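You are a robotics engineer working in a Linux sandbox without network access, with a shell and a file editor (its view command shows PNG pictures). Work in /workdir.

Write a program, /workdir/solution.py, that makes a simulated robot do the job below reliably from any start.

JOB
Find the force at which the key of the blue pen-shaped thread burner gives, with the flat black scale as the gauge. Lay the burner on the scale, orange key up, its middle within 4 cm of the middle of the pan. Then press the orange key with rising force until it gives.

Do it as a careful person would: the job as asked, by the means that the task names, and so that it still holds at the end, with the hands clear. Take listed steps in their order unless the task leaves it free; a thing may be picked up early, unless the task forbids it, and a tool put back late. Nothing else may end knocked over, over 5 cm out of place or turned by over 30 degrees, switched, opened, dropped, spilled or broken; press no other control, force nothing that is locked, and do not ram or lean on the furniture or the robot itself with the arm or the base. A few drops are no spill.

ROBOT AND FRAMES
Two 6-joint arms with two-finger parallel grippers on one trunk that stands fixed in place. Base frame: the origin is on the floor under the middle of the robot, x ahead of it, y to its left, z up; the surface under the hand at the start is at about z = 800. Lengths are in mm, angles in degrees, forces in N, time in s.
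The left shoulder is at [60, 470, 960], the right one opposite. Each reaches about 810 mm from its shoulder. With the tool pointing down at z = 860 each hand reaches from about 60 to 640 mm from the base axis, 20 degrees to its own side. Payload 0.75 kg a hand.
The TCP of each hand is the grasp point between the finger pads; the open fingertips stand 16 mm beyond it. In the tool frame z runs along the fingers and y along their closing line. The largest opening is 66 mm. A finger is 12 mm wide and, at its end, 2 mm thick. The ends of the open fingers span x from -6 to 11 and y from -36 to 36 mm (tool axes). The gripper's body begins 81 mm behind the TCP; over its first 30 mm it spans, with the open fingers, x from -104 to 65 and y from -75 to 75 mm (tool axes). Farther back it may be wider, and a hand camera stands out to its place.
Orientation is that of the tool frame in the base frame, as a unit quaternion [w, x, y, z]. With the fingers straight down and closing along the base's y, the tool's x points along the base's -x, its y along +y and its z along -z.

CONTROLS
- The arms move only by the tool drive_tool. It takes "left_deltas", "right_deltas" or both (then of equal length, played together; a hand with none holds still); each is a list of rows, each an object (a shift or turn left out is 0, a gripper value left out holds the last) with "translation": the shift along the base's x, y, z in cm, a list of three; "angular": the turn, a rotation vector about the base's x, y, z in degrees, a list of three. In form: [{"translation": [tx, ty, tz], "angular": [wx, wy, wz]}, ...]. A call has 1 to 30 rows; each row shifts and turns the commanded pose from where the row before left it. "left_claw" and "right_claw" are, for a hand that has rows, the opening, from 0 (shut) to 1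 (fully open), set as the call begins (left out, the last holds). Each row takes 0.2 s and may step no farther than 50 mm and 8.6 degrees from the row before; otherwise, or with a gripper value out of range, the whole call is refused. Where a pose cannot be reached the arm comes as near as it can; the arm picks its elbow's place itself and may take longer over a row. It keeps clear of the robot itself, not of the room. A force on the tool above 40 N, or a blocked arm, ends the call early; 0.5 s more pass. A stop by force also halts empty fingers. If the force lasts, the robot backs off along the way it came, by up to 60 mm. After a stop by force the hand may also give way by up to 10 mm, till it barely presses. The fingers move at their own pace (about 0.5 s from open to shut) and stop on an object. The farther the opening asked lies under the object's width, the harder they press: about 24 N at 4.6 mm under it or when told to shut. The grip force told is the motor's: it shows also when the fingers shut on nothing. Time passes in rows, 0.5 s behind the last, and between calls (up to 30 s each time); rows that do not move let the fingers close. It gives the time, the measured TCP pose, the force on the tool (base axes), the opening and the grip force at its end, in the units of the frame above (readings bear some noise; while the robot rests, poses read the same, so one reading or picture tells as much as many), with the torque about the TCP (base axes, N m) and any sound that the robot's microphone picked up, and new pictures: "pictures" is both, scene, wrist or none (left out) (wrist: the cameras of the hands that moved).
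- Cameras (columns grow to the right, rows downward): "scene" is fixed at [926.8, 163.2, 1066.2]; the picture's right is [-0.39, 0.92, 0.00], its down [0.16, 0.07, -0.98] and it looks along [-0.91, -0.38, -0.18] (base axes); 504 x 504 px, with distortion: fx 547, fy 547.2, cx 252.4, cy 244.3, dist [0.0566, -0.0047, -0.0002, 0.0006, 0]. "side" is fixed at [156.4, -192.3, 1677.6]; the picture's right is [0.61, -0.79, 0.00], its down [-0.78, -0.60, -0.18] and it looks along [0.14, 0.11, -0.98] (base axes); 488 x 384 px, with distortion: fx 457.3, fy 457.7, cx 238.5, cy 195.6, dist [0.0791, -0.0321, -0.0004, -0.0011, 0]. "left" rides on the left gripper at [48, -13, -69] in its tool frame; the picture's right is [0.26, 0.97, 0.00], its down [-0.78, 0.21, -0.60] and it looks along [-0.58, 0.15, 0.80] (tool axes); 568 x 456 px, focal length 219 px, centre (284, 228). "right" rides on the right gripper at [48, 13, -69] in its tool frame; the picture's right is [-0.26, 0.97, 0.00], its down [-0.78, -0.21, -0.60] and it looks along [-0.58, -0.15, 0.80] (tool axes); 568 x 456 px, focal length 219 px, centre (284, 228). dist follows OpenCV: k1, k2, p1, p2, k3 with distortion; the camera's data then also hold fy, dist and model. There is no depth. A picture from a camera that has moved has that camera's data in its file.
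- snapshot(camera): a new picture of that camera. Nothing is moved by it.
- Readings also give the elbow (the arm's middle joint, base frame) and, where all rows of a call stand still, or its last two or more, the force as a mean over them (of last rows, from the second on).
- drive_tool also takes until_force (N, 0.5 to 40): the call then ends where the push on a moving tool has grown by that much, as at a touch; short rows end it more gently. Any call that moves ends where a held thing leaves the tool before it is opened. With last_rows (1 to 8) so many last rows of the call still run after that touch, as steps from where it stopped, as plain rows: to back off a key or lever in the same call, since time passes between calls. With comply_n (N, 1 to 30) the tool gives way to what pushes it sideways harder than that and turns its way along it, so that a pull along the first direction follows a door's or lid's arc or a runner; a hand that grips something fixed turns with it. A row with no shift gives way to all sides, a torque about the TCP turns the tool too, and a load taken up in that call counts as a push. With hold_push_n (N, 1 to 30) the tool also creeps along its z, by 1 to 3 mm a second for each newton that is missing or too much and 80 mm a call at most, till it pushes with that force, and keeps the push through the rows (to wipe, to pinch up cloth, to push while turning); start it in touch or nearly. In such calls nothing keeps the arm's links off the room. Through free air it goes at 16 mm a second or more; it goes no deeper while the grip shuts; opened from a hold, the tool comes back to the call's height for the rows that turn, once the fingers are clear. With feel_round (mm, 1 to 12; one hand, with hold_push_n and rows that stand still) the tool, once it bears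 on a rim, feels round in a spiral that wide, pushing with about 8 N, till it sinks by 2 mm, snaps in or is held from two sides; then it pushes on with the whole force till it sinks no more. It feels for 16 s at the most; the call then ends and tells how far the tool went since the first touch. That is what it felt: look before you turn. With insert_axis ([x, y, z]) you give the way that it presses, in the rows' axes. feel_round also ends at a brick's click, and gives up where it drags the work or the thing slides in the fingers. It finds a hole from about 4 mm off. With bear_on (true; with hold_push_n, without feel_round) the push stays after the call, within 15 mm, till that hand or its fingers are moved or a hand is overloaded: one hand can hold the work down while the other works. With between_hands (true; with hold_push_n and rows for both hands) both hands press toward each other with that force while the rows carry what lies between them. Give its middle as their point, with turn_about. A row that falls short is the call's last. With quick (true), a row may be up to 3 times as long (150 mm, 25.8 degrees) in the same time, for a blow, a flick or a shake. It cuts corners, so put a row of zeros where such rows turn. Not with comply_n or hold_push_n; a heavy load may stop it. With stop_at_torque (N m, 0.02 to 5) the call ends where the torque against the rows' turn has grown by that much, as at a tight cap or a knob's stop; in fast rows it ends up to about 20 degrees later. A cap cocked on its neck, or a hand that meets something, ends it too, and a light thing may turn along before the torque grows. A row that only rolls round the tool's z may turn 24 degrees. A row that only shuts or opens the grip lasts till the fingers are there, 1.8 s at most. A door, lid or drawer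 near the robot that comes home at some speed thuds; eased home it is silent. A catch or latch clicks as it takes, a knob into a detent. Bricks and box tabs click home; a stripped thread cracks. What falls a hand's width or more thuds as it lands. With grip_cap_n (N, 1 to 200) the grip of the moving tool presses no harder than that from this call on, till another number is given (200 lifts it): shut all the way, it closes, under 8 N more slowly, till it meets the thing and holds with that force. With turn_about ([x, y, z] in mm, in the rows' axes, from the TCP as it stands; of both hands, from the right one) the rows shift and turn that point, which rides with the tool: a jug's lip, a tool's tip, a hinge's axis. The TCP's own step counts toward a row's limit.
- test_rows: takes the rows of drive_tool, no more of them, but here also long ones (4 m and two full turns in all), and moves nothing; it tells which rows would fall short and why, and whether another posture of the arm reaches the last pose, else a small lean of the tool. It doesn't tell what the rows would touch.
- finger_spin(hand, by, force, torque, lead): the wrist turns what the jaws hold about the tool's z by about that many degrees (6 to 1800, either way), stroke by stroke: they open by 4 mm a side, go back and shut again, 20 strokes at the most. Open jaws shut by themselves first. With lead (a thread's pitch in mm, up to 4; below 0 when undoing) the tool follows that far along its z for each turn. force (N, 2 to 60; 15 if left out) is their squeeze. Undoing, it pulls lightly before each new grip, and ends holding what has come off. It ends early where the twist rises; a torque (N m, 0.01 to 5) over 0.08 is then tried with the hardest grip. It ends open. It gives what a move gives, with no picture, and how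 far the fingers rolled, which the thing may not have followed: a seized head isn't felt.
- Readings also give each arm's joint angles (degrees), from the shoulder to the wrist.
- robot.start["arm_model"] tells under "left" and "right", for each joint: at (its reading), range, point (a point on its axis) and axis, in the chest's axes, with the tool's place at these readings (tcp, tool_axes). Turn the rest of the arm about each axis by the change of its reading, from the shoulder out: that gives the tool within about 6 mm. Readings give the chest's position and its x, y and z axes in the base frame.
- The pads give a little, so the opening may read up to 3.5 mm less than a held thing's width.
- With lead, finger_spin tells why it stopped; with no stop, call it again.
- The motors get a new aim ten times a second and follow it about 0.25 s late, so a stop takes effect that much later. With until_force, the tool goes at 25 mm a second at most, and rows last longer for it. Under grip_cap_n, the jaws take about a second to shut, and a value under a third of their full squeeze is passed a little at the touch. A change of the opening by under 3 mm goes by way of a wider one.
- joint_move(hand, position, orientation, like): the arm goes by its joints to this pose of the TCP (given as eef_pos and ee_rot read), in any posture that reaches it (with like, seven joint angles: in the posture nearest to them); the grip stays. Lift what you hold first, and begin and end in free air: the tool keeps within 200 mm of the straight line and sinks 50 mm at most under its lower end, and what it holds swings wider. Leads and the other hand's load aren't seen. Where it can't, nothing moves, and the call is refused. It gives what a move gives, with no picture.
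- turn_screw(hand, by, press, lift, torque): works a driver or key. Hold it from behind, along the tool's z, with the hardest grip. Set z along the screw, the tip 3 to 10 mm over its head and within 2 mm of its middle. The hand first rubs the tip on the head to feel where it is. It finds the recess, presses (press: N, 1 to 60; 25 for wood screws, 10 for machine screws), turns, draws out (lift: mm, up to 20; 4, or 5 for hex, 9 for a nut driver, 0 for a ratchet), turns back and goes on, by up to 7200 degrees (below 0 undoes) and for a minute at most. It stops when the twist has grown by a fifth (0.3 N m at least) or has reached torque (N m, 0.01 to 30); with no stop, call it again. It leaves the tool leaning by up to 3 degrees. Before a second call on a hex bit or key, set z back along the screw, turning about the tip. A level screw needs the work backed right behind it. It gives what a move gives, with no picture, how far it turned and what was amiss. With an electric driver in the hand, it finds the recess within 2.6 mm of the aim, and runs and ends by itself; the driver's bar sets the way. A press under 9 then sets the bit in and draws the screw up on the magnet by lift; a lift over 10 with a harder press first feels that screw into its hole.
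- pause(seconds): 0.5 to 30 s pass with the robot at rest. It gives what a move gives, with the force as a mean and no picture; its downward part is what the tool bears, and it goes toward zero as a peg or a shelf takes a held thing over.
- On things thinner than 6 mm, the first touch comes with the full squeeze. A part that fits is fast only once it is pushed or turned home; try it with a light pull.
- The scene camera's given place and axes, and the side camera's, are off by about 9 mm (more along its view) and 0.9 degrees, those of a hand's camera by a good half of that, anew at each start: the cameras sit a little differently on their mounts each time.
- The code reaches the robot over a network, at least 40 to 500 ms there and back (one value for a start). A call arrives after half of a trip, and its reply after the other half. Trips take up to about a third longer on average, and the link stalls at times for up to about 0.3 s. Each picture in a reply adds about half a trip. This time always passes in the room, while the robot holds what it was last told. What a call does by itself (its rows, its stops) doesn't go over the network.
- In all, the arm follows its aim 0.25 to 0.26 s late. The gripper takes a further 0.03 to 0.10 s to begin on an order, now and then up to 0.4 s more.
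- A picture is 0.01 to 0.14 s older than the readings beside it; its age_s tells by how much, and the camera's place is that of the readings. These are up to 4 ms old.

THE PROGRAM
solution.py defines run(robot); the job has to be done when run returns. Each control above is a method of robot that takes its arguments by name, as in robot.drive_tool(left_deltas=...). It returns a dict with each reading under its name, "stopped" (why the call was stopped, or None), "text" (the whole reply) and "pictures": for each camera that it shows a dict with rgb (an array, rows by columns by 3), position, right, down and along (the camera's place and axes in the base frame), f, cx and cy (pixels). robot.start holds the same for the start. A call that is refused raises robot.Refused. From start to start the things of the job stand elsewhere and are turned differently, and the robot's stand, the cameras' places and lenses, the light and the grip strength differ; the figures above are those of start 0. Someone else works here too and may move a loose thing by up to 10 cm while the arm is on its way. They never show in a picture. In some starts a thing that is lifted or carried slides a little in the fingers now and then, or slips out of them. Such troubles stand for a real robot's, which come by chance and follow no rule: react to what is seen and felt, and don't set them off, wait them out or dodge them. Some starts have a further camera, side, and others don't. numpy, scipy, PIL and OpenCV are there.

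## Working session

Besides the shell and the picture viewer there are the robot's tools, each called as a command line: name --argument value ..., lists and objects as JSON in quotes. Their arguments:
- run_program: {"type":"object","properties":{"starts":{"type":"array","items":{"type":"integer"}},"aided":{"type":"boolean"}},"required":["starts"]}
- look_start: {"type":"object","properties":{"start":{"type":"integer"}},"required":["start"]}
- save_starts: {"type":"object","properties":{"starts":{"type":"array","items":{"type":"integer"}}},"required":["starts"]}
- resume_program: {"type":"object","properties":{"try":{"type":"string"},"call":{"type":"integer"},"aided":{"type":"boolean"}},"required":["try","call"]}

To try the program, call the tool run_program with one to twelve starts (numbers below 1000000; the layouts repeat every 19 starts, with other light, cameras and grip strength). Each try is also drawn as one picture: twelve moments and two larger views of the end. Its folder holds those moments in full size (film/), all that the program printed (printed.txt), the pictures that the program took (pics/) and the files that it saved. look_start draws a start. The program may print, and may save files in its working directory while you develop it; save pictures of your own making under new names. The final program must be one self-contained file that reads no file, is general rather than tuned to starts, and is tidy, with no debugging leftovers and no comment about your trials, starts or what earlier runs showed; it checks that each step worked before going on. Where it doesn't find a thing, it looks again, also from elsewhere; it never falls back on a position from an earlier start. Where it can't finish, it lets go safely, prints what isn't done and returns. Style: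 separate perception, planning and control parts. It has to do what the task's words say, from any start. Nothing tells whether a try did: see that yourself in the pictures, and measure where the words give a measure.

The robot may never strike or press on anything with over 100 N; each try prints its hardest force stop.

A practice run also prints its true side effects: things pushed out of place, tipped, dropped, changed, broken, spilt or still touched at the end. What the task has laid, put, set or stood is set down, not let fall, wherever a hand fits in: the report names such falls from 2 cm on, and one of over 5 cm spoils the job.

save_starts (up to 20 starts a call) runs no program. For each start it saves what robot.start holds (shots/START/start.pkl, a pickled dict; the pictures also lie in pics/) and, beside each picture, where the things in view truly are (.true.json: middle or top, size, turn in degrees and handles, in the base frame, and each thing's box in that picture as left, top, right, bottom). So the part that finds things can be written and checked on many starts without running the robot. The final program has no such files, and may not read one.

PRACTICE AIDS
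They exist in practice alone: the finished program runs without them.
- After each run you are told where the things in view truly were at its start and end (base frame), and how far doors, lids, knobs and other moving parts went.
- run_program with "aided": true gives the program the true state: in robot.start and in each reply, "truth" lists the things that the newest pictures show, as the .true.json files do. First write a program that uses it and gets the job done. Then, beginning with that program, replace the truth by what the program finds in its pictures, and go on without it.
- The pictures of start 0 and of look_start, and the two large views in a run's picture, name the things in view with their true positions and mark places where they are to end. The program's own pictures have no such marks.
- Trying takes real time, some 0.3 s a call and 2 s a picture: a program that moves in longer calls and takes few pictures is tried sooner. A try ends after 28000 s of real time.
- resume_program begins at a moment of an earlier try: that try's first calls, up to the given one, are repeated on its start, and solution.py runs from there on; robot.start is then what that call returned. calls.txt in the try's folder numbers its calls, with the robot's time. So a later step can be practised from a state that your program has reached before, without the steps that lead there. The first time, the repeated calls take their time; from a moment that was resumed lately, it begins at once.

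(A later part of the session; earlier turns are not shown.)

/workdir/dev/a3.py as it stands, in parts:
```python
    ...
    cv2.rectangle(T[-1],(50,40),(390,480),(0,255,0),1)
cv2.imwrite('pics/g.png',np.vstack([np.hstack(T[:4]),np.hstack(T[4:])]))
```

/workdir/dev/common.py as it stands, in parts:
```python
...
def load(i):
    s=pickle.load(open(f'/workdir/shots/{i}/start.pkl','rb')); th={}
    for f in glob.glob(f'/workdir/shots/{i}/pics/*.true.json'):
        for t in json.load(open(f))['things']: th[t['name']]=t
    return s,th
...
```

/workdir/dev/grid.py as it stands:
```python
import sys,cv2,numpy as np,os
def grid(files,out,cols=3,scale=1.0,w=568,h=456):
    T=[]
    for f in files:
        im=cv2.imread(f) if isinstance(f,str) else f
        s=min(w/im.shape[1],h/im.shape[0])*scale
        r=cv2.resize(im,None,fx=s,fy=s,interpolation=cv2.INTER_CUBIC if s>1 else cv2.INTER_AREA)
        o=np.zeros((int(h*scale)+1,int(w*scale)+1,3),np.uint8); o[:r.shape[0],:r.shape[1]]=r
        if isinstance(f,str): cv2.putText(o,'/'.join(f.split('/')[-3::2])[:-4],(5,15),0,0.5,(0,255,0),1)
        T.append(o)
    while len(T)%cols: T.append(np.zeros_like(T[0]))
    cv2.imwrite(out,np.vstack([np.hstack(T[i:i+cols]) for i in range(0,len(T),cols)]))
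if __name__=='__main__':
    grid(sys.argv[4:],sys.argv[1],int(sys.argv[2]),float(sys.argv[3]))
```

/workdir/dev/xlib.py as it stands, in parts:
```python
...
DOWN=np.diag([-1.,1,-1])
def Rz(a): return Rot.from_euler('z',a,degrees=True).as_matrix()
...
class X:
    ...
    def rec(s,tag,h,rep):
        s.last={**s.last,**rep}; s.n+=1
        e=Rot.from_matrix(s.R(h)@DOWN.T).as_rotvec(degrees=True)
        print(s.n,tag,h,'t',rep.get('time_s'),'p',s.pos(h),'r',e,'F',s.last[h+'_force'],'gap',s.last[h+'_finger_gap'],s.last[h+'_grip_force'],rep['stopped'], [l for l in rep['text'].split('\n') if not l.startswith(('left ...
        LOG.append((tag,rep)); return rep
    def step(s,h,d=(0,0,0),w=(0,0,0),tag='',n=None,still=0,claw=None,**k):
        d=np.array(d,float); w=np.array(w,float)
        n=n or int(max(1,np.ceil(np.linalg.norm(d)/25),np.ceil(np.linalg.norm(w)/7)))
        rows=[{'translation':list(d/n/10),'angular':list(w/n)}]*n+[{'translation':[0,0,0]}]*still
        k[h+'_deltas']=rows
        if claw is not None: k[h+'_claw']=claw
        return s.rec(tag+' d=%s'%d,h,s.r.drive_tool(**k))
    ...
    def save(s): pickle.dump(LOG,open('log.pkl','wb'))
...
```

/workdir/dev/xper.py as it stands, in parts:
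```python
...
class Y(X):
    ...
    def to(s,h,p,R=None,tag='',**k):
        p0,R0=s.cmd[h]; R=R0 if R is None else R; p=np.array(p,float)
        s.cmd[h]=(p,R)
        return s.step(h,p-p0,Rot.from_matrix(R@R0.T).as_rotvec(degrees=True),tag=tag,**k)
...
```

run_program --starts '[2]' --aided true

```text
start 2: the program ran to its end; ended at 64 s after 53 calls; force stops 0; side effects: none; picture: runs/004_start2/film.png
truly, at the start (base frame, mm): thread burner middle [259.0, -354.0, 809.0], turned 177.0 degrees; tea scale pan top [368.0, -37.0, 818.0], turned -90.0 degrees; thread burner key middle [245.0, -353.0, 821.0], slid to -0.0 (shut 0.0, open 2.0); tea scale tare button middle [264.0, -92.0, 819.0], slid to -0.0 (shut 0.0, open 2.0); tea scale middle [350.0, -37.0, 809.0], turned -90.0 degrees; first tassel lock tip middle [535.0, -61.0, 841.0], turned to 1.1 degrees (shut -80.0, open 80.0); third tassel lock tip middle [536.0, -76.0, 842.0], turned to 0.1 degrees (shut -80.0, open 80.0); second tassel lock tip middle [537.0, -69.0, 843.0], turned to 0.1 degrees (shut -80.0, open 80.0); fourth tassel lock tip middle [539.0, -84.0, 842.0], turned to 0.0 degrees (shut -80.0, open 80.0); fifth tassel lock tip middle [538.0, -91.0, 840.0], turned to 0.0 degrees (shut -80.0, open 80.0); third tassel lock middle [568.0, -82.0, 858.0], turned to -0.1 degrees (shut -80.0, open 80.0); second tassel lock middle [569.0, -78.0, 858.0], turned to -0.1 degrees (shut -80.0, open 80.0); fourth tassel lock middle [568.0, -87.0, 858.0], turned to -0.1 degrees (shut -80.0, open 80.0); first tassel lock middle [569.0, -73.0, 857.0], turned to -0.1 degrees (shut -80.0, open 80.0); fifth tassel lock middle [568.0, -91.0, 857.0], turned to -0.1 degrees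 (shut -80.0, open 80.0); pencil middle [430.0, -277.0, 804.0], turned -90.0 degrees
truly, at the end (base frame, mm): thread burner middle [369.0, -48.0, 827.0], turned 91.0 degrees; tea scale pan top [369.0, -37.0, 818.0], turned -90.0 degrees; thread burner key middle [369.0, -33.0, 839.0], slid to -0.0 (shut 0.0, open 2.0); tea scale middle [351.0, -37.0, 809.0], turned -90.0 degrees; tea scale tare button middle [265.0, -92.0, 819.0], slid to -0.0 (shut 0.0, open 2.0); first tassel lock tip middle [535.0, -61.0, 841.0], turned to 1.1 degrees (shut -80.0, open 80.0); second tassel lock tip middle [537.0, -69.0, 843.0], turned to 0.1 degrees (shut -80.0, open 80.0); third tassel lock tip middle [536.0, -76.0, 842.0], turned to 0.1 degrees (shut -80.0, open 80.0); fourth tassel lock tip middle [539.0, -84.0, 842.0], turned to 0.0 degrees (shut -80.0, open 80.0); fifth tassel lock tip middle [538.0, -91.0, 840.0], turned to 0.0 degrees (shut -80.0, open 80.0); first tassel lock middle [569.0, -73.0, 857.0], turned to -0.1 degrees (shut -80.0, open 80.0); second tassel lock middle [569.0, -78.0, 858.0], turned to -0.1 degrees (shut -80.0, open 80.0); third tassel lock middle [568.0, -82.0, 858.0], turned to -0.1 degrees (shut -80.0, open 80.0); fourth tassel lock middle [568.0, -87.0, 858.0], turned to -0.1 degrees (shut -80.0, open 80.0); fifth tassel lock middle [568.0, -91.0, 857.0], turned to -0.1 degrees (shut -80.0, open 80.0); tassel middle [595.0, -89.0, 858.0], turned to 0.0 degrees (shut -70.0, open 70.0)
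truly, parts that move: thread burner key slides from 0 (shut) to 2 (open) mm: -0 at the start, -0 to 2 on the way, -0 at the end; tea scale tare button slides from 0 (shut) to 2 (open) mm: -0 at the start, -0 to -0 on the way, -0 at the end; first tassel lock tip turns from -80 (shut) to 80 (open) degrees: 1.1 at the start, 1.1 to 1.1 on the way, 1.1 at the end; third tassel lock tip turns from -80 (shut) to 80 (open) degrees: 0.1 at the start, 0.1 to 0.1 on the way, 0.1 at the end; second tassel lock tip turns from -80 (shut) to 80 (open) degrees: 0.1 at the start, 0.1 to 0.1 on the way, 0.1 at the end; fourth tassel lock tip turns from -80 (shut) to 80 (open) degrees: 0 at the start, 0 to 0 on the way, 0 at the end; fifth tassel lock tip turns from -80 (shut) to 80 (open) degrees: 0 at the start, 0 to 0 on the way, 0 at the end; third tassel lock turns from -80 (shut) to 80 (open) degrees: -0.1 at the start, -0.1 to -0.1 on the way, -0.1 at the end
-1.1  -0.4 -90. ] F [1.9, 3.8, 3.8] gap 0.0 25.4 None []
      [([371.0, -46.0, 827.0], None, 0), ([370.0, -31.0, 839.0], -0.0, None)]
41 press d=[ 0.  0. -1.] right t 53.5 p [371.1 -21.4 856.2] r [ -0.9  -0.3 -90. ] F [5.4, 9.4, 5.1] gap 0.0 25.6 None []
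      [([371.0, -46.0, 827.0], None, 0), ([370.0, -31.0, 839.0], -0.0, None)]
42 press d=[ 0.  0. -1.] right t 54.3 p [371.  -21.5 855.9] r [ -0.9  -0.3 -90. ] F [1.5, 0.5, 4.1] gap 0.0 25.6 None []
      [([371.0, -46.0, 827.0], None, 0), ([370.0, -31.0, 839.0], -0.0, None)]
43 press d=[ 0.  0. -1.] right t 55.2 p [371.3 -21.  855.7] r [ -0.8  -0.3 -90. ] F [4.8, 6.4, 4.5] gap 0.0 25.6 None []
      [([371.0, -46.0, 827.0], None, 0), ([370.0, -31.0, 839.0], -0.0, None)]
44 press d=[ 0.  0. -1.] right t 56.0 p [371.3 -20.9 855.4] r [ -0.8  -0.3 -90. ] F [3.6, 4.4, 5.1] gap 0.0 26.1 None []
      [([371.0, -46.0, 827.0], None, 0), ([370.0, -31.0, 839.0], -0.0, None)]
45 press d=[ 0.  0. -1.] right t 56.9 p [371.5 -20.6 854.6] r [ -0.8  -0.3 -90. ] F [3.0, 4.6, 4.9] gap 0.0 26.3 None []
      [([371.0, -46.0, 827.0], None, 0), ([370.0, -31.0, 839.0], -0.0, None)]
46 press d=[ 0.  0. -1.] right t 57.7 p [371.5 -21.  853.7] r [ -0.8  -0.3 -90. ] F [0.5, 0.7, 4.5] gap 0.0 26.0 None []
      [([371.0, -46.0, 827.0], None, 0), ([370.0, -31.0, 839.0], -0.0, None)]
47 press d=[ 0.  0. -1.] right t 58.5 p [371.8 -20.5 853.3] r [ -0.6  -0.3 -90. ] F [4.2, 6.8, 6.3] gap 0.0 25.4 None []
      [([371.0, -46.0, 827.0], None, 0), ([370.0, -31.0, 839.0], -0.0, None)]
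48 press d=[ 0.  0. -1.] right t 59.4 p [371.7 -20.7 851.9] r [ -0.5  -0.3 -90. ] F [5.3, 7.5, 5.6] gap 0.0 25.8 None []
      [([371.0, -46.0, 827.0], None, 0), ([370.0, -31.0, 838.0], 1.0, None)]
49 press d=[ 0.  0. -1.] right t 60.2 p [372.  -20.7 851.2] r [ -0.5  -0.3 -90. ] F [5.1, 6.5, 7.1] gap 0.0 26.0 None ['heard: click']
      [([371.0, -46.0, 827.0], None, 0), ([370.0, -31.0, 837.0], 1.7, None)]
50 press d=[ 0.  0. -1.] right t 61.0 p [372.2 -20.7 850.7] r [ -0.5  -0.1 -90. ] F [10.2, 15.0, 10.1] gap 0.0 26.1 None []
      [([371.0, -46.0, 827.0], None, 0), ([370.0, -31.0, 837.0], 2.0, None)]
51 press d=[ 0.  0. -1.] right t 61.9 p [371.7 -20.5 850.8] r [ -0.5  -0.1 -90. ] F [4.3, 6.2, 8.9] gap 0.0 25.9 None []
52 press d=[ 0.  0. -1.] right t 62.8 p [371.7 -20.4 850.8] r [ -0.5  -0.1 -90. ] F [3.6, 4.9, 9.3] gap 0.0 26.0 None []
53  d=[ 0.  0. 60.] right t 64.0 p [368.2 -24.2 880.7] r [ -3.8  -0.8 -90. ] F [-3.3, -4.7, -8.2] gap 0.0 26.0 None []
```

```bash
cd /workdir; grep -v '^      \[' runs/004_start2/printed.txt | head -48 | cut -c1-170; ls runs/004_start2/pics/*right.png | tr '\n' ' ' | sed 's#runs/004_start2/pics/##g'
```

```text
1 park d=[ 14.  377.   32.7] left t 3.8 p [ 302.5  327.5 1005.6] r [ 0.2  0.8 -0.2] F [10.8, -7.1, 1.2] gap 66.0 0.0 None []
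2 over d=[ -50.3   -6.8 -192.5] right t 7.6 p [ 271.8 -353.7  904.7] r [-0.1 -0.2 -3. ] F [2.1, 0.9, 6.5] gap 43.1 0.1 None []
{'name': 'thread burner', 'centre': [259.0, -354.0, 809.0], 'size': [139.0, 19.0, 19.0], 'yaw': 177.0, 'tilt': 0, 'foot_top_z': [800.0, 819.0]}
3 over d=[0. 0. 0.] right t 8.5 p [ 271.6 -353.8  904.5] r [-0.1 -0.2 -3. ] F [1.8, 0.8, 6.3] gap 43.1 0.0 None []
4 over d=[  0.   0. -50.] right t 9.8 p [ 273.4 -353.5  855.1] r [-0.1 -0.2 -3. ] F [2.8, 2.1, 7.5] gap 43.1 0.0 None []
key [ 245.5 -347.6  822.5]
5 fine d=[  3.8   4.2 -15.1] right t 11.1 p [ 277.4 -350.5  838.7] r [-0.2 -0.2 -2.9] F [1.5, -0.4, 7.1] gap 43.1 0.1 None []
6 fine d=[-0.2  1.2  1.3] right t 12.3 p [ 276.6 -349.8  838.7] r [-0.2 -0.1 -2.9] F [2.3, -0.5, 3.3] gap 43.1 0.0 None []
7 fine d=[0.6 0.5 1.3] right t 13.4 p [ 275.3 -350.5  838.7] r [-0.3  0.2 -2.9] F [0.1, -1.9, -1.1] gap 43.1 0.1 None []
8  d=[  0.   0. -19.] right t 14.2 p [ 277.9 -349.2  823.8] r [-0.2 -0.2 -2.9] F [3.3, 1.4, 5.6] gap 43.1 0.0 None []
9 fine d=[-0.7 -0.1 -3.8] right t 15.4 p [ 278.1 -348.5  819.3] r [-0.2 -0.3 -2.7] F [3.8, -0.1, 7.2] gap 43.1 0.1 None []
10 fine d=[-0.9 -0.8  0.7] right t 16.6 p [ 276.9 -348.9  818.5] r [-0.2 -0.1 -2.7] F [4.5, 3.1, 4.5] gap 43.1 0.0 None []
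11  d=[0. 0. 0.] right t 17.4 p [ 276.7 -349.   818.4] r [-0.3 -0.1 -2.7] F [3.9, 2.3, 4.3] gap 43.1 0.1 None []
12  d=[0. 0. 0.] right t 20.7 p [ 274.6 -349.6  817.4] r [-0.3  0.  -2.7] F [3.9, 1.7, 2.6] gap 18.6 9.9 None []
13  d=[ 0.  0. 45.] right t 21.8 p [ 268.3 -352.6  854.9] r [-1.   1.3 -2.7] F [-2.9, -0.3, -10.0] gap 18.6 9.8 None []
14 carry d=[ 92.4 298.5   4.6] right t 25.1 p [364.4 -57.3 862.7] r [ -1.   -0.3 -89.8] F [-13.6, -18.0, -1.7] gap 18.6 10.0 None []
15  d=[  0.    0.  -22.6] right t 26.0 p [368.  -52.7 844.3] r [ -0.4  -0.3 -89.8] F [4.2, 5.2, 4.1] gap 18.6 9.6 None []
16  d=[ 0.  0. -3.] right t 26.8 p [367.4 -52.9 840.5] r [ -0.5  -0.1 -89.8] F [4.2, 5.0, 4.2] gap 18.6 10.1 None []
17  d=[ 0.  0. -3.] right t 27.6 p [367.7 -52.8 837.6] r [ -0.5  -0.1 -89.8] F [2.1, 1.3, 4.5] gap 18.6 9.9 None []
18  d=[ 0.  0. -3.] right t 28.5 p [368.  -52.4 836.1] r [ -0.3  -0.1 -89.9] F [-5.0, -7.8, 4.3] gap 18.6 10.3 None []
19  d=[ 0.  0. -3.] right t 29.3 p [367.5 -53.3 833.3] r [ -0.8  -0.4 -89.9] F [-2.7, -5.9, 6.0] gap 18.6 9.8 None []
20  d=[ 0.  0. -3.] right t 30.1 p [368.  -52.3 833.1] r [ -0.5  -0.3 -89.8] F [-0.3, -2.5, 8.6] gap 18.3 9.2 None []
21  d=[0. 0. 0.] right t 31.8 p [366.6 -51.4 831.7] r [ -0.5  -0.4 -90. ] F [4.5, 5.6, 12.3] gap 38.8 0.0 None []
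22  d=[ 0.  0. 40.] right t 32.8 p [361.5 -57.1 843.9] r [ -3.6  -0.9 -89.8] F [-2.3, -3.6, -8.8] gap 39.4 0.0 None []
23  d=[ 0.  28.7  2.6] right t 34.2 p [367.8 -26.8 866.6] r [ -1.3  -0.5 -89.8] F [-14.3, -22.6, -2.8] gap 39.4 0.0 None []
key [370.2 -18.1 840.5]
24 fine d=[ 2.4  5.  -0.6] right t 35.5 p [370.2 -21.5 866. ] r [ -1.3  -0.5 -89.8] F [-14.8, -23.1, -2.0] gap 39.4 0.0 None []
25  d=[0. 0. 0.] right t 36.2 p [370.2 -21.3 866.1] r [ -1.3  -0.5 -89.8] F [-15.0, -21.8, -2.1] gap 39.4 0.0 None []
key [370.2 -17.3 840.5]
26  d=[0. 0. 0.] right t 39.9 p [368.9 -19.3 865.3] r [ -1.3  -0.4 -90. ] F [0.5, 2.7, 1.8] gap 0.0 25.9 None []
27 fine d=[ 1.3 -1.7 -1.3] right t 41.1 p [369.6 -19.7 865. ] r [ -1.3  -0.4 -90. ] F [2.7, 4.2, 3.1] gap 0.0 25.9 None []
28 fine d=[ 0.6 -1.3 -1. ] right t 42.2 p [370.2 -21.1 862.2] r [ -1.3  -0.4 -90. ] F [7.2, 10.9, 4.3] gap 0.0 25.9 None []
29 fine d=[-0.   0.1  1.8] right t 43.4 p [370.5 -21.7 861.8] r [ -1.4  -0.4 -90. ] F [1.9, 3.7, 0.8] gap 0.0 25.7 None []
30  d=[0. 0. 0.] right t 44.2 p [370.4 -21.8 861.7] r [ -1.4  -0.4 -90. ] F [1.8, 3.4, 0.6] gap 0.0 26.2 None []
31 press d=[ 0.  0. -1.] right t 45.1 p [370.4 -21.9 861.6] r [ -1.5  -0.4 -90. ] F [6.3, 9.9, 3.4] gap 0.0 25.8 None []
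32 press d=[ 0.  0. -1.] right t 45.9 p [370.4 -22.  861.4] r [ -1.5  -0.4 -90. ] F [5.8, 9.1, 2.5] gap 0.0 25.8 None []
33 press d=[ 0.  0. -1.] right t 46.8 p [370.6 -22.  861.1] r [ -1.5  -0.4 -90. ] F [4.6, 6.0, 2.9] gap 0.0 25.7 None []
34 press d=[ 0.  0. -1.] right t 47.6 p [370.8 -21.7 860.9] r [ -1.3  -0.4 -90. ] F [4.7, 7.6, 4.0] gap 0.0 26.2 None []
35 press d=[ 0.  0. -1.] right t 48.4 p [370.8 -21.5 860.4] r [ -1.1  -0.4 -90. ] F [5.9, 10.7, 3.7] gap 0.0 25.9 None []
36 press d=[ 0.  0. -1.] right t 49.3 p [370.4 -22.1 858.7] r [ -1.3  -0.4 -90. ] F [7.8, 10.7, 4.2] gap 0.0 25.8 None []
37 press d=[ 0.  0. -1.] right t 50.1 p [370.3 -22.2 858.5] r [ -1.3  -0.4 -90. ] F [1.3, 2.4, 2.4] gap 0.0 25.6 None []
38 press d=[ 0.  0. -1.] right t 51.0 p [370.6 -21.9 858.3] r [ -1.3  -0.4 -90. ] F [4.7, 6.1, 3.2] gap 0.0 25.7 None []
39 press d=[ 0.  0. -1.] right t 51.8 p [370.9 -21.7 857.9] r [ -1.1  -0.3 -90. ] F [5.2, 8.3, 3.9] gap 0.0 26.1 None []
40 press d=[ 0.  0. -1.] right t 52.6 p [370.8 -21.8 857. ] r [ -1.1  -0.4 -90. ] F [1.9, 3.8, 3.8] gap 0.0 25.4 None []
41 press d=[ 0.  0. -1.] right t 53.5 p [371.1 -21.4 856.2] r [ -0.9  -0.3 -90. ] F [5.4, 9.4, 5.1] gap 0.0 25.6 None []
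42 press d=[ 0.  0. -1.] right t 54.3 p [371.  -21.5 855.9] r [ -0.9  -0.3 -90. ] F [1.5, 0.5, 4.1] gap 0.0 25.6 None []
43 press d=[ 0.  0. -1.] right t 55.2 p [371.3 -21.  855.7] r [ -0.8  -0.3 -90. ] F [4.8, 6.4, 4.5] gap 0.0 25.6 None []
44 press d=[ 0.  0. -1.] right t 56.0 p [371.3 -20.9 855.4] r [ -0.8  -0.3 -90. ] F [3.6, 4.4, 5.1] gap 0.0 26.1 None []
000_right.png 002_right.png 004_right.png 012_right.png 013_right.png 014_right.png 015_right.png 016_right.png 017_right.png 018_right.png 019_right.png 020_right.png 021_right.png 023_right.png 025_right.png 028_right.png 034_right.png 035_right.png 036_right.png 037_right.png 038_right.png 039_right.png 040_right.png 042_right.png 043_right.png 044_right.png 045_right.png 046_right.png 047_right.png 049_right.png 050_right.png 051_right.png 052_right.png 053_right.png 054_right.png 056_right.png 057_right.png 058_right.png 059_right.png 060_right.png 
```

```bash
cd /workdir; P=runs/004_start2/pics; python3 dev/grid.py pics/g.png 4 0.85 $(for n in 012 013 015 018 019 021 028 034 052 053 056 060; do echo $P/${n}_right.png; done)
python3 - <<'E'
import cv2,numpy as np
P='runs/004_start2/pics/'
T=[]
for n in '016 017 018 019 020 021 023 050 051 052 053 054 056 057 058 059'.split():
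    im=cv2.imread(P+n+'_right.png')[150:330,50:230].copy(); im=cv2.rotate(im,cv2.ROTATE_90_COUNTERCLOCKWISE); im=cv2.resize(im,None,fx=1.34,fy=1.34); cv2.putText(im,n,(5,15),0,.5,(0,255,0)); T.append(im)
a=np.vstack([np.hstack(T[:8]),np.hstack(T[8:])]); g=cv2.imread('pics/g.png'); w=min(a.shape[1],g.shape[1])
cv2.imwrite('pics/g.png',np.vstack([g[:,:w],a[:,:w]]))
E
```

```text
(no output)
```

View /workdir/pics/g.png

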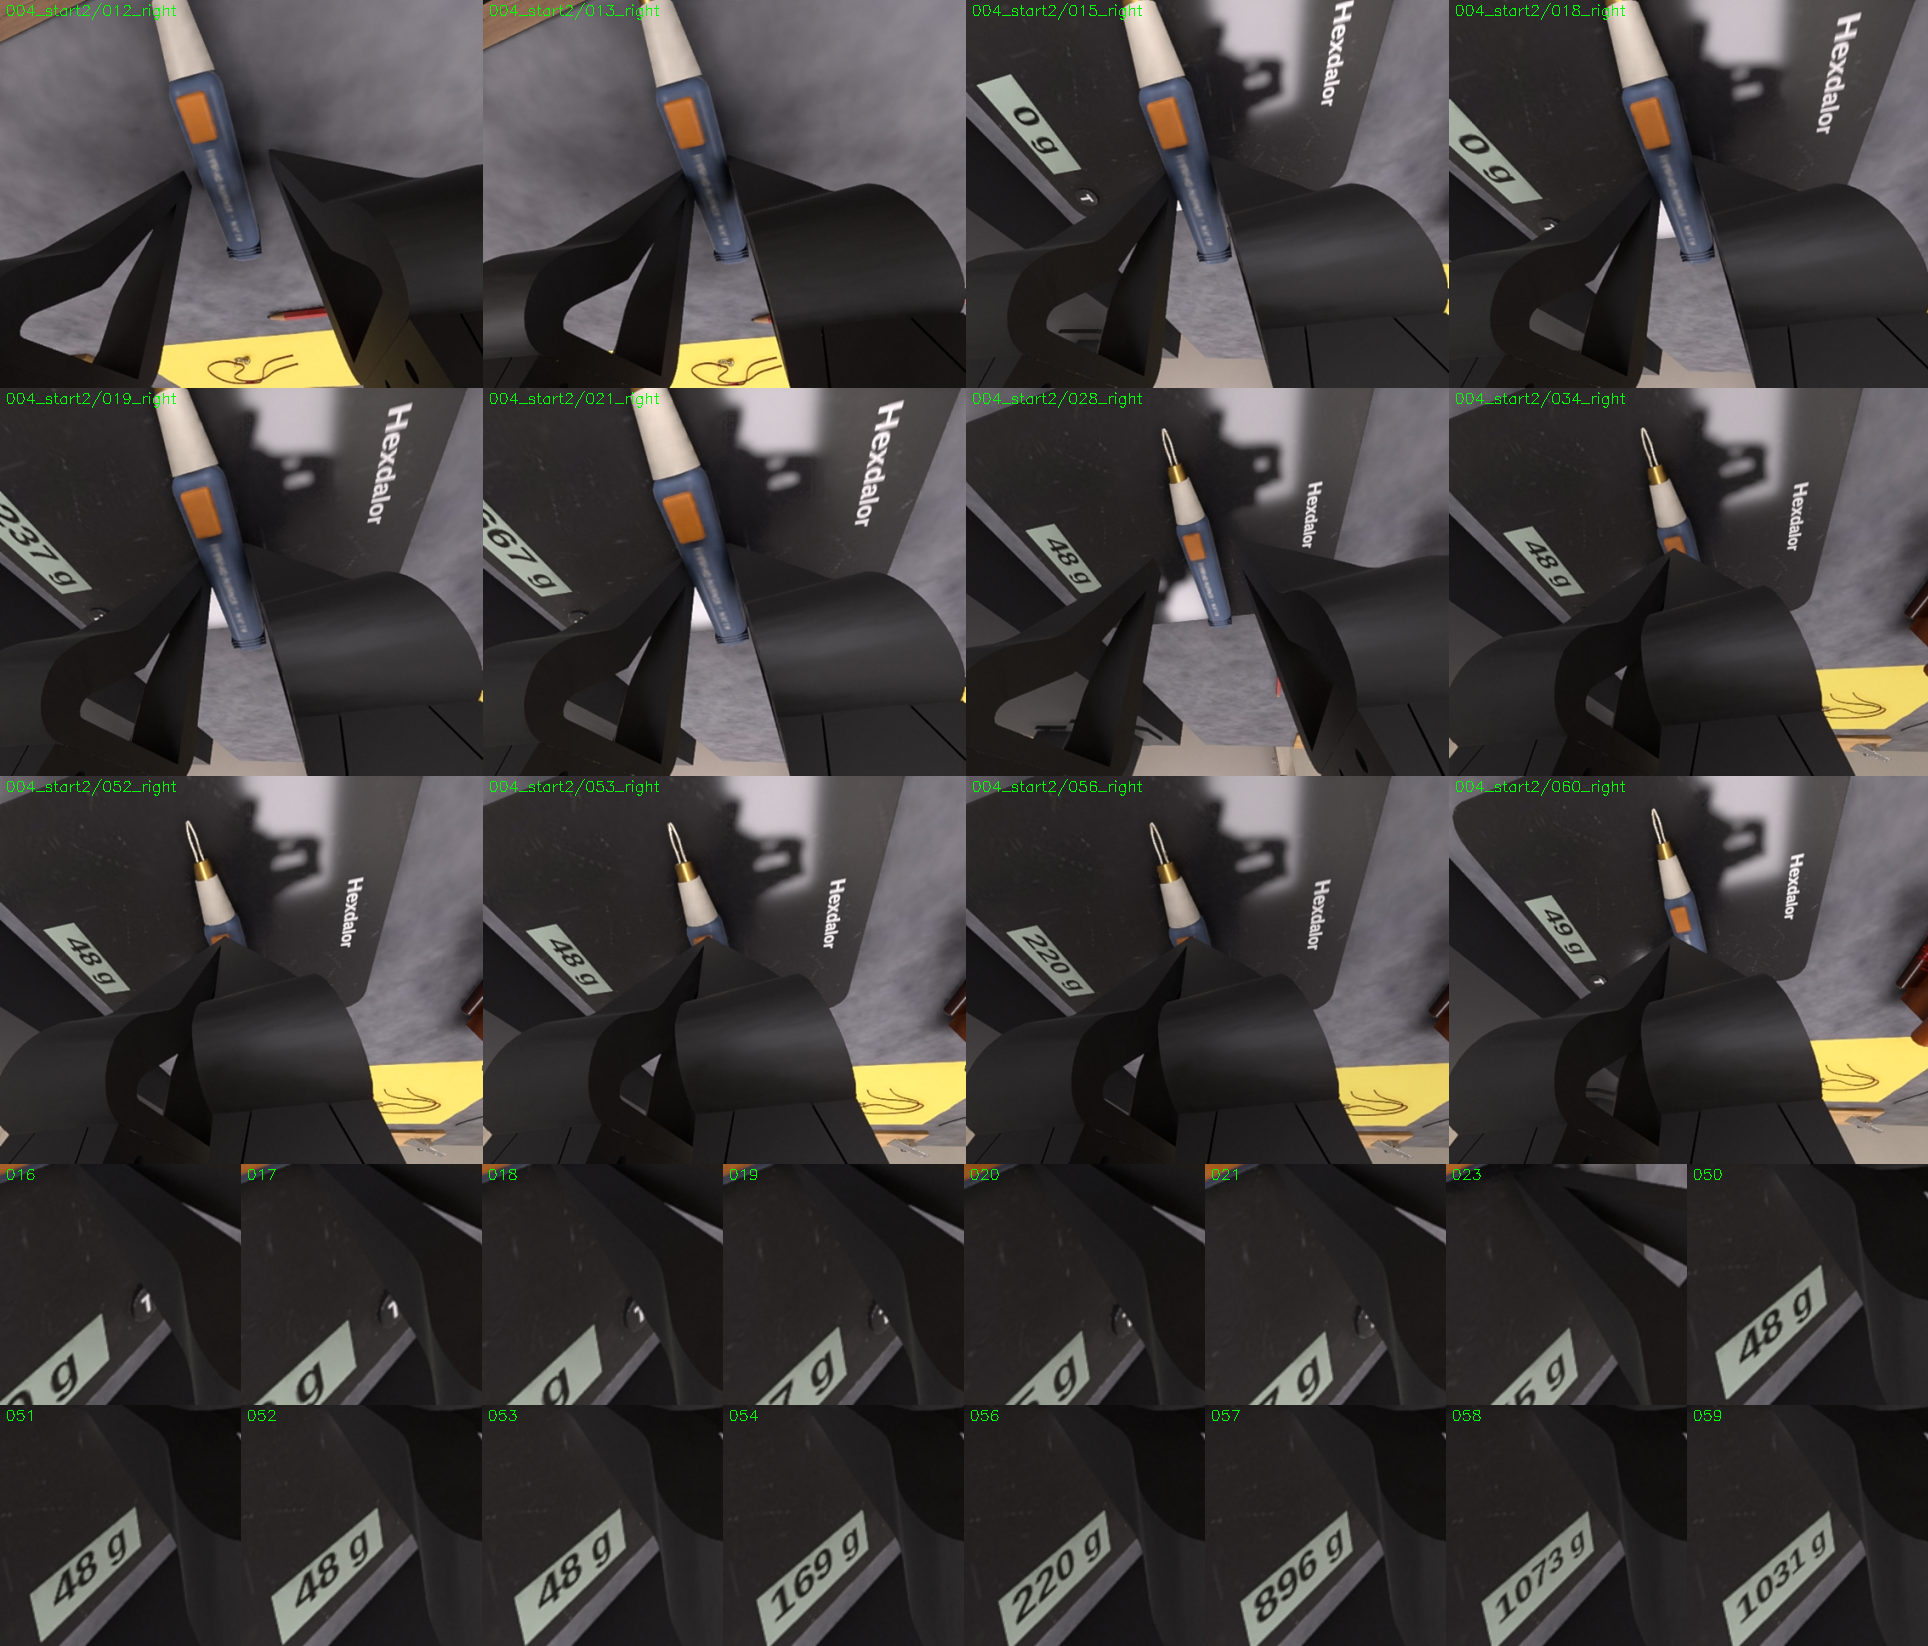

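```bash
cd /workdir; cat > dev/e3.py <<'E'
def run(robot):
    x=Y(robot); h='right'
    x.to('left',[300,330,1000],DOWN,'park')
    R=Rz(-90)@DOWN
    def P(n,t=.5):
        for i in range(n): x.rec('pause',h,robot.pause(seconds=t))
    def C(): print('   cmd',x.cmd[h][0])
    x.to(h,[368,-37,900],R,'over',claw=0); C(); P(3); P(2,4)
    x.to(h,[368,-37,930],R,'up'); C(); P(3); P(2,4)
    x.to(h,[368,-37,900],R,'down slow',n=15); C(); P(3); P(2,4)
    for i in range(14): x.to(h,x.cmd[h][0]+[0,0,-.3],tag='fine')
    C()
    for i in range(6): x.to(h,x.cmd[h][0]+[0,0,-1],tag='ramp',n=10)
    C(); P(2)
    x.step(h,still=10,tag='still'); x.step(h,still=10,tag='still')
    x.to(h,x.cmd[h][0]+[0,0,30],R,'up slow',n=15); C(); P(2)
    x.step(h,still=10,tag='still');x.step(h,still=10,tag='still')
    x.step(h,claw=.6,still=3); x.step(h,claw=0,still=3)
    r=robot.snapshot(camera='right'); print(r.keys(), r['text'])
    x.save()
E
cat dev/xlib.py dev/xper.py dev/e3.py > solution.py
```

```text
(no output)
```

run_program --starts '[3]'

```text
start 3: the program ran to its end; ended at 102 s after 51 calls; force stops 0; side effects: none; picture: runs/005_start3/film.png
truly, at the start (base frame, mm): thread burner middle [259.0, -347.0, 809.0], turned 130.0 degrees; tea scale pan top [368.0, -40.0, 818.0], turned -90.0 degrees; thread burner key middle [250.0, -336.0, 821.0], slid to -0.0 (shut 0.0, open 2.0); tea scale tare button middle [264.0, -95.0, 819.0], slid to -0.0 (shut 0.0, open 2.0); tea scale middle [350.0, -40.0, 809.0], turned -90.0 degrees; pencil middle [430.0, -280.0, 804.0], turned -90.0 degrees; first tassel lock tip middle [535.0, -61.0, 841.0], turned to 1.1 degrees (shut -80.0, open 80.0); third tassel lock tip middle [536.0, -76.0, 842.0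], turned to 0.1 degrees (shut -80.0, open 80.0); second tassel lock tip middle [537.0, -69.0, 843.0], turned to 0.1 degrees (shut -80.0, open 80.0); fourth tassel lock tip middle [539.0, -84.0, 842.0], turned to 0.0 degrees (shut -80.0, open 80.0); fifth tassel lock tip middle [538.0, -91.0, 840.0], turned to 0.0 degrees (shut -80.0, open 80.0); pendant bead middle [533.0, -414.0, 805.0], turned to -0.6 degrees (shut -80.0, open 80.0); third tassel lock middle [568.0, -82.0, 858.0], turned to -0.1 degrees (shut -80.0, open 80.0); second tassel lock middle [569.0, -78.0, 858.0], turned to -0.1 degrees (shut -80.0, open 80.0); first tassel lock middle [569.0, -73.0, 857.0], turned to -0.1 degrees (shut -80.0, open 80.0); fourth tassel lock middle [568.0, -87.0, 858.0], turned to -0.1 degrees (shut -80.0, open 80.0)
truly, at the end (base frame, mm): thread burner middle [259.0, -347.0, 809.0], turned 130.0 degrees; tea scale pan top [368.0, -40.0, 818.0], turned -90.0 degrees; thread burner key middle [250.0, -336.0, 821.0], slid to -0.0 (shut 0.0, open 2.0); tea scale middle [350.0, -40.0, 809.0], turned -90.0 degrees; tea scale tare button middle [264.0, -95.0, 819.0], slid to -0.0 (shut 0.0, open 2.0); first tassel lock tip middle [535.0, -61.0, 841.0], turned to 1.1 degrees (shut -80.0, open 80.0); second tassel lock tip middle [537.0, -69.0, 843.0], turned to 0.1 degrees (shut -80.0, open 80.0); third tassel lock tip middle [536.0, -76.0, 842.0], turned to 0.1 degrees (shut -80.0, open 80.0); fourth tassel lock tip middle [539.0, -84.0, 842.0], turned to 0.0 degrees (shut -80.0, open 80.0); fifth tassel lock tip middle [538.0, -91.0, 840.0], turned to 0.0 degrees (shut -80.0, open 80.0); third tassel lock middle [568.0, -82.0, 858.0], turned to -0.1 degrees (shut -80.0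, open 80.0); second tassel lock middle [569.0, -78.0, 858.0], turned to -0.1 degrees (shut -80.0, open 80.0); first tassel lock middle [569.0, -73.0, 857.0], turned to -0.1 degrees (shut -80.0, open 80.0); fourth tassel lock middle [568.0, -87.0, 858.0], turned to -0.1 degrees (shut -80.0, open 80.0); fifth tassel lock middle [568.0, -91.0, 857.0], turned to -0.1 degrees (shut -80.0, open 80.0); tassel middle [595.0, -89.0, 858.0], turned to 0.0 degrees (shut -70.0, open 70.0)
truly, parts that move: thread burner key slides from 0 (shut) to 2 (open) mm: -0 at the start, -0 to -0 on the way, -0 at the end; tea scale tare button slides from 0 (shut) to 2 (open) mm: -0 at the start, -0 to -0 on the way, -0 at the end; first tassel lock tip turns from -80 (shut) to 80 (open) degrees: 1.1 at the start, 1.1 to 1.1 on the way, 1.1 at the end; third tassel lock tip turns from -80 (shut) to 80 (open) degrees: 0.1 at the start, 0.1 to 0.1 on the way, 0.1 at the end; second tassel lock tip turns from -80 (shut) to 80 (open) degrees: 0.1 at the start, 0.1 to 0.1 on the way, 0.1 at the end; fourth tassel lock tip turns from -80 (shut) to 80 (open) degrees: 0 at the start, 0 to 0 on the way, 0 at the end; fifth tassel lock tip turns from -80 (shut) to 80 (open) degrees: 0 at the start, 0 to 0 on the way, 0 at the end; pendant bead turns from -80 (shut) to 80 (open) degrees: -0.6 at the start, -0.6 to -0.6 on the way, -0.6 at the end

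31 fine d=[ 0.   0.  -0.3] right t 60.9 p [368.  -37.8 893.7] r [ -1.   -0.4 -89.7] F [0.4, 0.6, 3.9] gap 0.0 25.8 None []
32 fine d=[ 0.   0.  -0.3] right t 61.8 p [368.  -38.  893.6] r [ -1.   -0.4 -89.7] F [-0.4, -0.3, 4.0] gap 0.0 25.7 None []
33 fine d=[ 0.   0.  -0.3] right t 62.7 p [368.  -38.  893.5] r [ -1.   -0.4 -89.7] F [0.0, -0.4, 2.8] gap 0.0 26.1 None []
   cmd [368.  -37.  895.8]
34 ramp d=[ 0.  0. -1.] right t 65.4 p [368.  -38.2 892.8] r [ -1.   -0.4 -89.7] F [2.3, 2.6, 4.3] gap 0.0 26.0 None []
35 ramp d=[ 0.  0. -1.] right t 68.0 p [368.  -38.1 892.2] r [ -1.1  -0.5 -89.7] F [0.8, 2.1, 4.3] gap 0.0 26.3 None []
36 ramp d=[ 0.  0. -1.] right t 70.7 p [368.4 -37.7 891.4] r [ -0.9  -0.4 -89.7] F [3.8, 4.7, 5.6] gap 0.0 25.6 None []
37 ramp d=[ 0.  0. -1.] right t 73.4 p [368.  -38.  890.5] r [ -1.   -0.4 -89.7] F [0.3, -0.9, 4.1] gap 0.0 26.0 None []
38 ramp d=[ 0.  0. -1.] right t 76.0 p [367.9 -38.1 890. ] r [ -0.9  -0.5 -89.7] F [-1.4, -1.5, 3.5] gap 0.0 25.6 None []
39 ramp d=[ 0.  0. -1.] right t 78.7 p [368.2 -37.8 889.1] r [ -0.9  -0.5 -89.7] F [0.6, 0.7, 4.8] gap 0.0 25.5 None []
   cmd [368.  -37.  889.8]
40 pause right t 79.8 p [368.2 -37.9 888.7] r [ -0.9  -0.5 -89.7] F [0.2, 0.9, 4.4] gap 0.0 25.6 None []
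41 pause right t 81.0 p [368.  -38.  888.5] r [ -1.   -0.4 -89.7] F [0.1, 0.3, 3.9] gap 0.0 25.6 None []
42 still d=[0. 0. 0.] right t 83.9 p [368.  -38.1 887.9] r [ -1.1  -0.5 -89.7] F [-0.6, -1.0, 2.8] gap 0.0 26.1 None []
43 still d=[0. 0. 0.] right t 86.8 p [368.  -38.  887.2] r [ -1.1  -0.5 -89.7] F [-1.2, -1.5, 3.1] gap 0.0 25.8 None []
44 up slow d=[ 0.  0. 30.] right t 90.4 p [366.6 -39.8 902.8] r [ -2.5  -0.6 -89.7] F [-7.2, -10.8, -6.8] gap 0.0 25.4 None []
   cmd [368.  -37.  919.8]
45 pause right t 91.6 p [366.7 -39.6 903.3] r [ -2.5  -0.6 -89.7] F [-6.4, -8.6, -6.5] gap 0.0 25.8 None []
46 pause right t 92.8 p [367.1 -39.3 903.9] r [ -2.4  -0.8 -89.7] F [-4.9, -7.3, -6.2] gap 0.0 26.5 None []
47 still d=[0. 0. 0.] right t 95.7 p [367.2 -39.1 904.7] r [ -2.4  -0.6 -89.7] F [-3.8, -4.2, -4.3] gap 0.0 25.9 None []
48 still d=[0. 0. 0.] right t 98.5 p [367.6 -38.8 905.5] r [ -2.2  -0.6 -89.7] F [-2.2, -2.2, -3.0] gap 0.0 26.0 None []
49  d=[0. 0. 0.] right t 100.2 p [367.9 -39.  905.8] r [ -2.2  -0.8 -89.7] F [1.7, 2.1, -1.7] gap 40.0 0.1 None []
50  d=[0. 0. 0.] right t 101.9 p [367.7 -38.8 906. ] r [ -2.2  -0.6 -89.7] F [2.4, 4.0, -0.8] gap 0.0 26.1 None []
dict_keys(['stopped', 'text', 'taken', 'pictures']) taken
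```

```bash
cd /workdir; head -34 runs/005_start3/printed.txt | cut -c1-130 | sed 's/gap.*//'
cat > dev/a4.py <<'E'
import pickle,numpy as np,sys
from scipy.spatial.transform import Rotation as Rot
from scipy.optimize import least_squares
np.set_printoptions(precision=2,suppress=True,linewidth=160)
s=pickle.load(open('shots/3/start.pkl','rb')); M=s['arm_model']['right']
def fk(q):
    R=np.eye(3);t=np.zeros(3)
    for j in range(7):
        a=np.array(M['axis'][j]); p=np.array(M['point'][j])
        if not a.any(): continue
        Rj=Rot.from_rotvec(a/np.linalg.norm(a)*(q[j]-M['at'][j]),degrees=True).as_matrix()
        t=R@(p-Rj@p)+t; R=R@Rj
    return R@M['tcp']+t+[0,0,960], R@np.array(M['tool_axes']).T
def ik(p,R,q0):
    def f(q):
        a,B=fk(q); return np.r_[a-p,Rot.from_matrix(B@R.T).as_rotvec()*200,q[2]]
    return least_squares(f,q0).x
L=pickle.load(open('runs/005_start3/log.pkl','rb'))
R=Rot.from_euler('z',-90,degrees=True).as_matrix()@np.diag([-1,1,-1.])
import re
cmd=np.array(s['right_eef_pos'])
for i,(tag,r) in enumerate(L[1:],2):
    m=re.search(r'd=\[(.*)\]',tag)
    if m: cmd=cmd+np.array(m.group(1).split(),float)
    q=np.array(r['right_joint angles']); qc=ik(cmd,R,q)
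    if i in (2,5,7,8,11,13,14,17,19,25,33,36,39,43,44,48,50): print(i,tag[:8],cmd,fk(q)[0]-r['right_eef_pos'],(q-qc)[[0,1,3,4,5,6]],r['right_force'],r['right_moment'])
E
python3 dev/a4.py
```

```text
1 park d=[ 12.7 364.5  33.1] left t 3.6 p [ 301.8  326.9 1007.8] r [ 0.2  0.5 -0.1] F [10.8, -7.9, 1.5] 
2 over d=[  43.   347.8 -118.6] right t 7.3 p [367.7 -41.6 895.1] r [ -1.1  -0.4 -89.7] F [-12.4, -19.7, -3.2] 
   cmd [368. -37. 900.]
3 pause right t 8.5 p [368.3 -40.6 895.5] r [ -1.   -0.4 -89.7] F [-13.0, -18.7, -2.9] 
4 pause right t 9.7 p [368.3 -40.4 895.6] r [ -1.   -0.4 -89.7] F [-10.9, -16.6, -1.5] 
5 pause right t 10.8 p [368.4 -40.2 895.7] r [ -1.   -0.4 -89.7] F [-10.7, -15.6, -1.8] 
6 pause right t 15.5 p [368.3 -39.7 895.6] r [ -1.   -0.4 -89.7] F [-7.4, -10.4, -0.1] 
7 pause right t 20.2 p [368.2 -39.5 895.4] r [ -1.   -0.4 -89.7] F [-5.3, -7.0, 0.0] 
8 up d=[ 0.  0. 30.] right t 21.2 p [367.1 -40.3 914.9] r [ -2.4  -0.6 -89.7] F [-7.6, -12.2, -7.8] 
   cmd [368. -37. 930.]
9 pause right t 22.4 p [367.2 -40.1 916.2] r [ -2.2  -0.6 -89.7] F [-7.7, -13.0, -6.0] 
10 pause right t 23.6 p [367.2 -39.9 916.6] r [ -2.2  -0.6 -89.7] F [-6.0, -10.8, -5.8] 
11 pause right t 24.8 p [367.6 -39.6 917. ] r [ -2.2  -0.5 -89.7] F [-5.8, -8.5, -4.1] 
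12 pause right t 29.4 p [367.2 -39.  917.7] r [ -1.9  -0.5 -89.7] F [-2.6, -4.7, -2.7] 
13 pause right t 34.1 p [367.3 -38.6 918.3] r [ -1.9  -0.5 -89.7] F [-1.2, -1.9, -1.6] 
14 down slow d=[  0.   0. -30.] right t 37.8 p [368.8 -36.8 901.9] r [ -0.5  -0.4 -89.7] F [3.7, 5.1, 6.7] 
   cmd [368. -37. 900.]
15 pause right t 38.9 p [368.6 -37.  901.4] r [ -0.6  -0.4 -89.7] F [1.9, 3.7, 5.9] 
16 pause right t 40.1 p [368.6 -37.2 900.9] r [ -0.6  -0.4 -89.7] F [2.4, 3.1, 4.7] 
17 pause right t 41.2 p [368.6 -37.3 900.5] r [ -0.6  -0.4 -89.7] F [3.4, 3.7, 5.8] 
18 pause right t 45.9 p [368.1 -37.7 898.8] r [ -0.9  -0.4 -89.7] F [1.4, 2.2, 4.3] 
19 pause right t 50.5 p [368.1 -38.2 897.8] r [ -1.   -0.4 -89.7] F [-0.1, 0.0, 3.6] 
20 fine d=[ 0.   0.  -0.3] right t 51.4 p [368.  -38.2 897.6] r [ -1.1  -0.5 -89.7] F [-1.0, -0.9, 3.3] 
21 fine d=[ 0.   0.  -0.3] right t 52.3 p [368.2 -38.  897.4] r [ -1.   -0.4 -89.7] F [2.4, 3.2, 5.0] 
22 fine d=[ 0.   0.  -0.3] right t 53.2 p [367.8 -38.1 897.2] r [ -1.   -0.4 -89.7] F [2.3, 3.5, 4.4] 
23 fine d=[ 0.   0.  -0.3] right t 54.0 p [367.9 -38.1 896.9] r [ -1.   -0.4 -89.7] F [1.1, 1.9, 4.1] 
24 fine d=[ 0.   0.  -0.3] right t 54.9 p [367.8 -38.1 896.7] r [ -1.   -0.4 -89.7] F [1.6, 2.6, 2.8] 
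25 fine d=[ 0.   0.  -0.3] right t 55.8 p [368.  -37.9 896.5] r [ -1.   -0.4 -89.7] F [2.3, 2.6, 4.6] 
26 fine d=[ 0.   0.  -0.3] right t 56.6 p [368.  -37.9 896.2] r [ -1.   -0.4 -89.7] F [2.7, 2.8, 4.8] 
27 fine d=[ 0.   0.  -0.3] right t 57.5 p [368.3 -37.5 896. ] r [ -0.9  -0.4 -89.7] F [3.1, 4.7, 5.1] 
28 fine d=[ 0.   0.  -0.3] right t 58.4 p [368.1 -37.6 895.5] r [ -0.9  -0.4 -89.7] F [2.8, 3.5, 5.5] 
29 fine d=[ 0.   0.  -0.3] right t 59.2 p [368.1 -37.7 894.1] r [ -1.   -0.5 -89.7] F [5.5, 7.6, 6.0] 
30 fine d=[ 0.   0.  -0.3] right t 60.1 p [368.  -37.8 893.9] r [ -1.   -0.4 -89.7] F [-2.7, -4.6, 1.3] 
31 fine d=[ 0.   0.  -0.3] right t 60.9 p [368.  -37.8 893.7] r [ -1.   -0.4 -89.7] F [0.4, 0.6, 3.9] 
2 over d=[ [368. -37. 900.] [-0.03  0.11  0.53] [-0.17  0.15  0.59 -0.22  0.31 -0.52] [-12.4, -19.7, -3.2] [0.3, -0.2, 0.02]
5 pause [368. -37. 900.] [ 0.17 -0.02 -0.29] [-0.17  0.45  0.09 -0.22  0.41 -0.42] [-10.7, -15.6, -1.8] [0.26, -0.18, 0.02]
7 pause [368. -37. 900.] [-0.12  0.17  0.1 ] [-0.07  0.55 -0.11 -0.22  0.51 -0.42] [-5.3, -7.0, 0.0] [0.14, -0.11, 0.01]
8 up d=[ 0 [368. -37. 930.] [ 0.13 -0.23  0.26] [-0.07  1.5   0.19 -0.22  0.45 -0.32] [-7.6, -12.2, -7.8] [0.33, -0.18, -0.01]
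11 pause [368. -37. 930.] [ 0.18 -0.16  0.21] [-0.07  1.5  -0.21 -0.22  0.65 -0.32] [-5.8, -8.5, -4.1] [0.28, -0.16, 0.02]
13 pause [368. -37. 930.] [ 0.   -0.24 -0.06] [ 0.03  1.5  -0.41 -0.22  0.75 -0.22] [-1.2, -1.9, -1.6] [0.17, -0.07, 0.02]
14 down slo [368. -37. 900.] [-0.02  0.06 -0.23] [ 0.03  0.55 -1.31 -0.22  1.31 -0.22] [3.7, 5.1, 6.7] [-0.33, 0.24, 0.0]
17 pause [368. -37. 900.] [-0.07  0.2   0.66] [ 0.03  0.55 -1.21 -0.22  1.31 -0.22] [3.4, 3.7, 5.8] [-0.3, 0.25, 0.03]
19 pause [368. -37. 900.] [-0.05  0.42 -0.04] [ 0.03  0.75 -0.91 -0.22  1.11 -0.22] [-0.1, 0.0, 3.6] [-0.22, 0.14, 0.03]
25 fine d=[ [368.  -37.  898.2] [-0.06 -0.03  0.23] [ 0.03  0.67 -0.92 -0.22  1.19 -0.22] [2.3, 2.6, 4.6] [-0.35, 0.22, 0.0]
33 fine d=[ [368.  -37.  895.8] [-0.15 -0.06  0.24] [ 0.03  0.66 -0.78 -0.22  1.07 -0.22] [0.0, -0.4, 2.8] [-0.23, 0.17, 0.04]
36 ramp d=[ [368.  -37.  892.8] [-0.41 -0.15 -0.55] [ 0.03  0.71 -0.91 -0.22  1.14 -0.22] [3.8, 4.7, 5.6] [-0.32, 0.23, 0.02]
39 ramp d=[ [368.  -37.  889.8] [-0.2  -0.03 -0.21] [ 0.03  0.67 -1.03 -0.22  1.3  -0.22] [0.6, 0.7, 4.8] [-0.35, 0.24, 0.01]
43 still d= [368.  -37.  889.8] [-0.13 -0.02  0.25] [ 0.03  0.77 -0.93 -0.22  1.2  -0.22] [-1.2, -1.5, 3.1] [-0.24, 0.17, 0.0]
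44 up slow  [368.  -37.  919.8] [ 0.04  0.04 -0.27] [ 0.03  2.01 -0.25 -0.22  0.68 -0.22] [-7.2, -10.8, -6.8] [0.32, -0.25, 0.03]
48 still d= [368.  -37.  919.8] [-0.36 -0.11 -0.52] [ 0.03  1.91 -0.55 -0.22  0.78 -0.22] [-2.2, -2.2, -3.0] [0.17, -0.12, 0.01]
50  d=[0. 0 [368.  -37.  919.8] [-0.15  0.31  0.41] [ 0.03  1.81 -0.65 -0.22  0.78 -0.22] [2.4, 4.0, -0.8] [-0.05, -0.13, 0.02]
```

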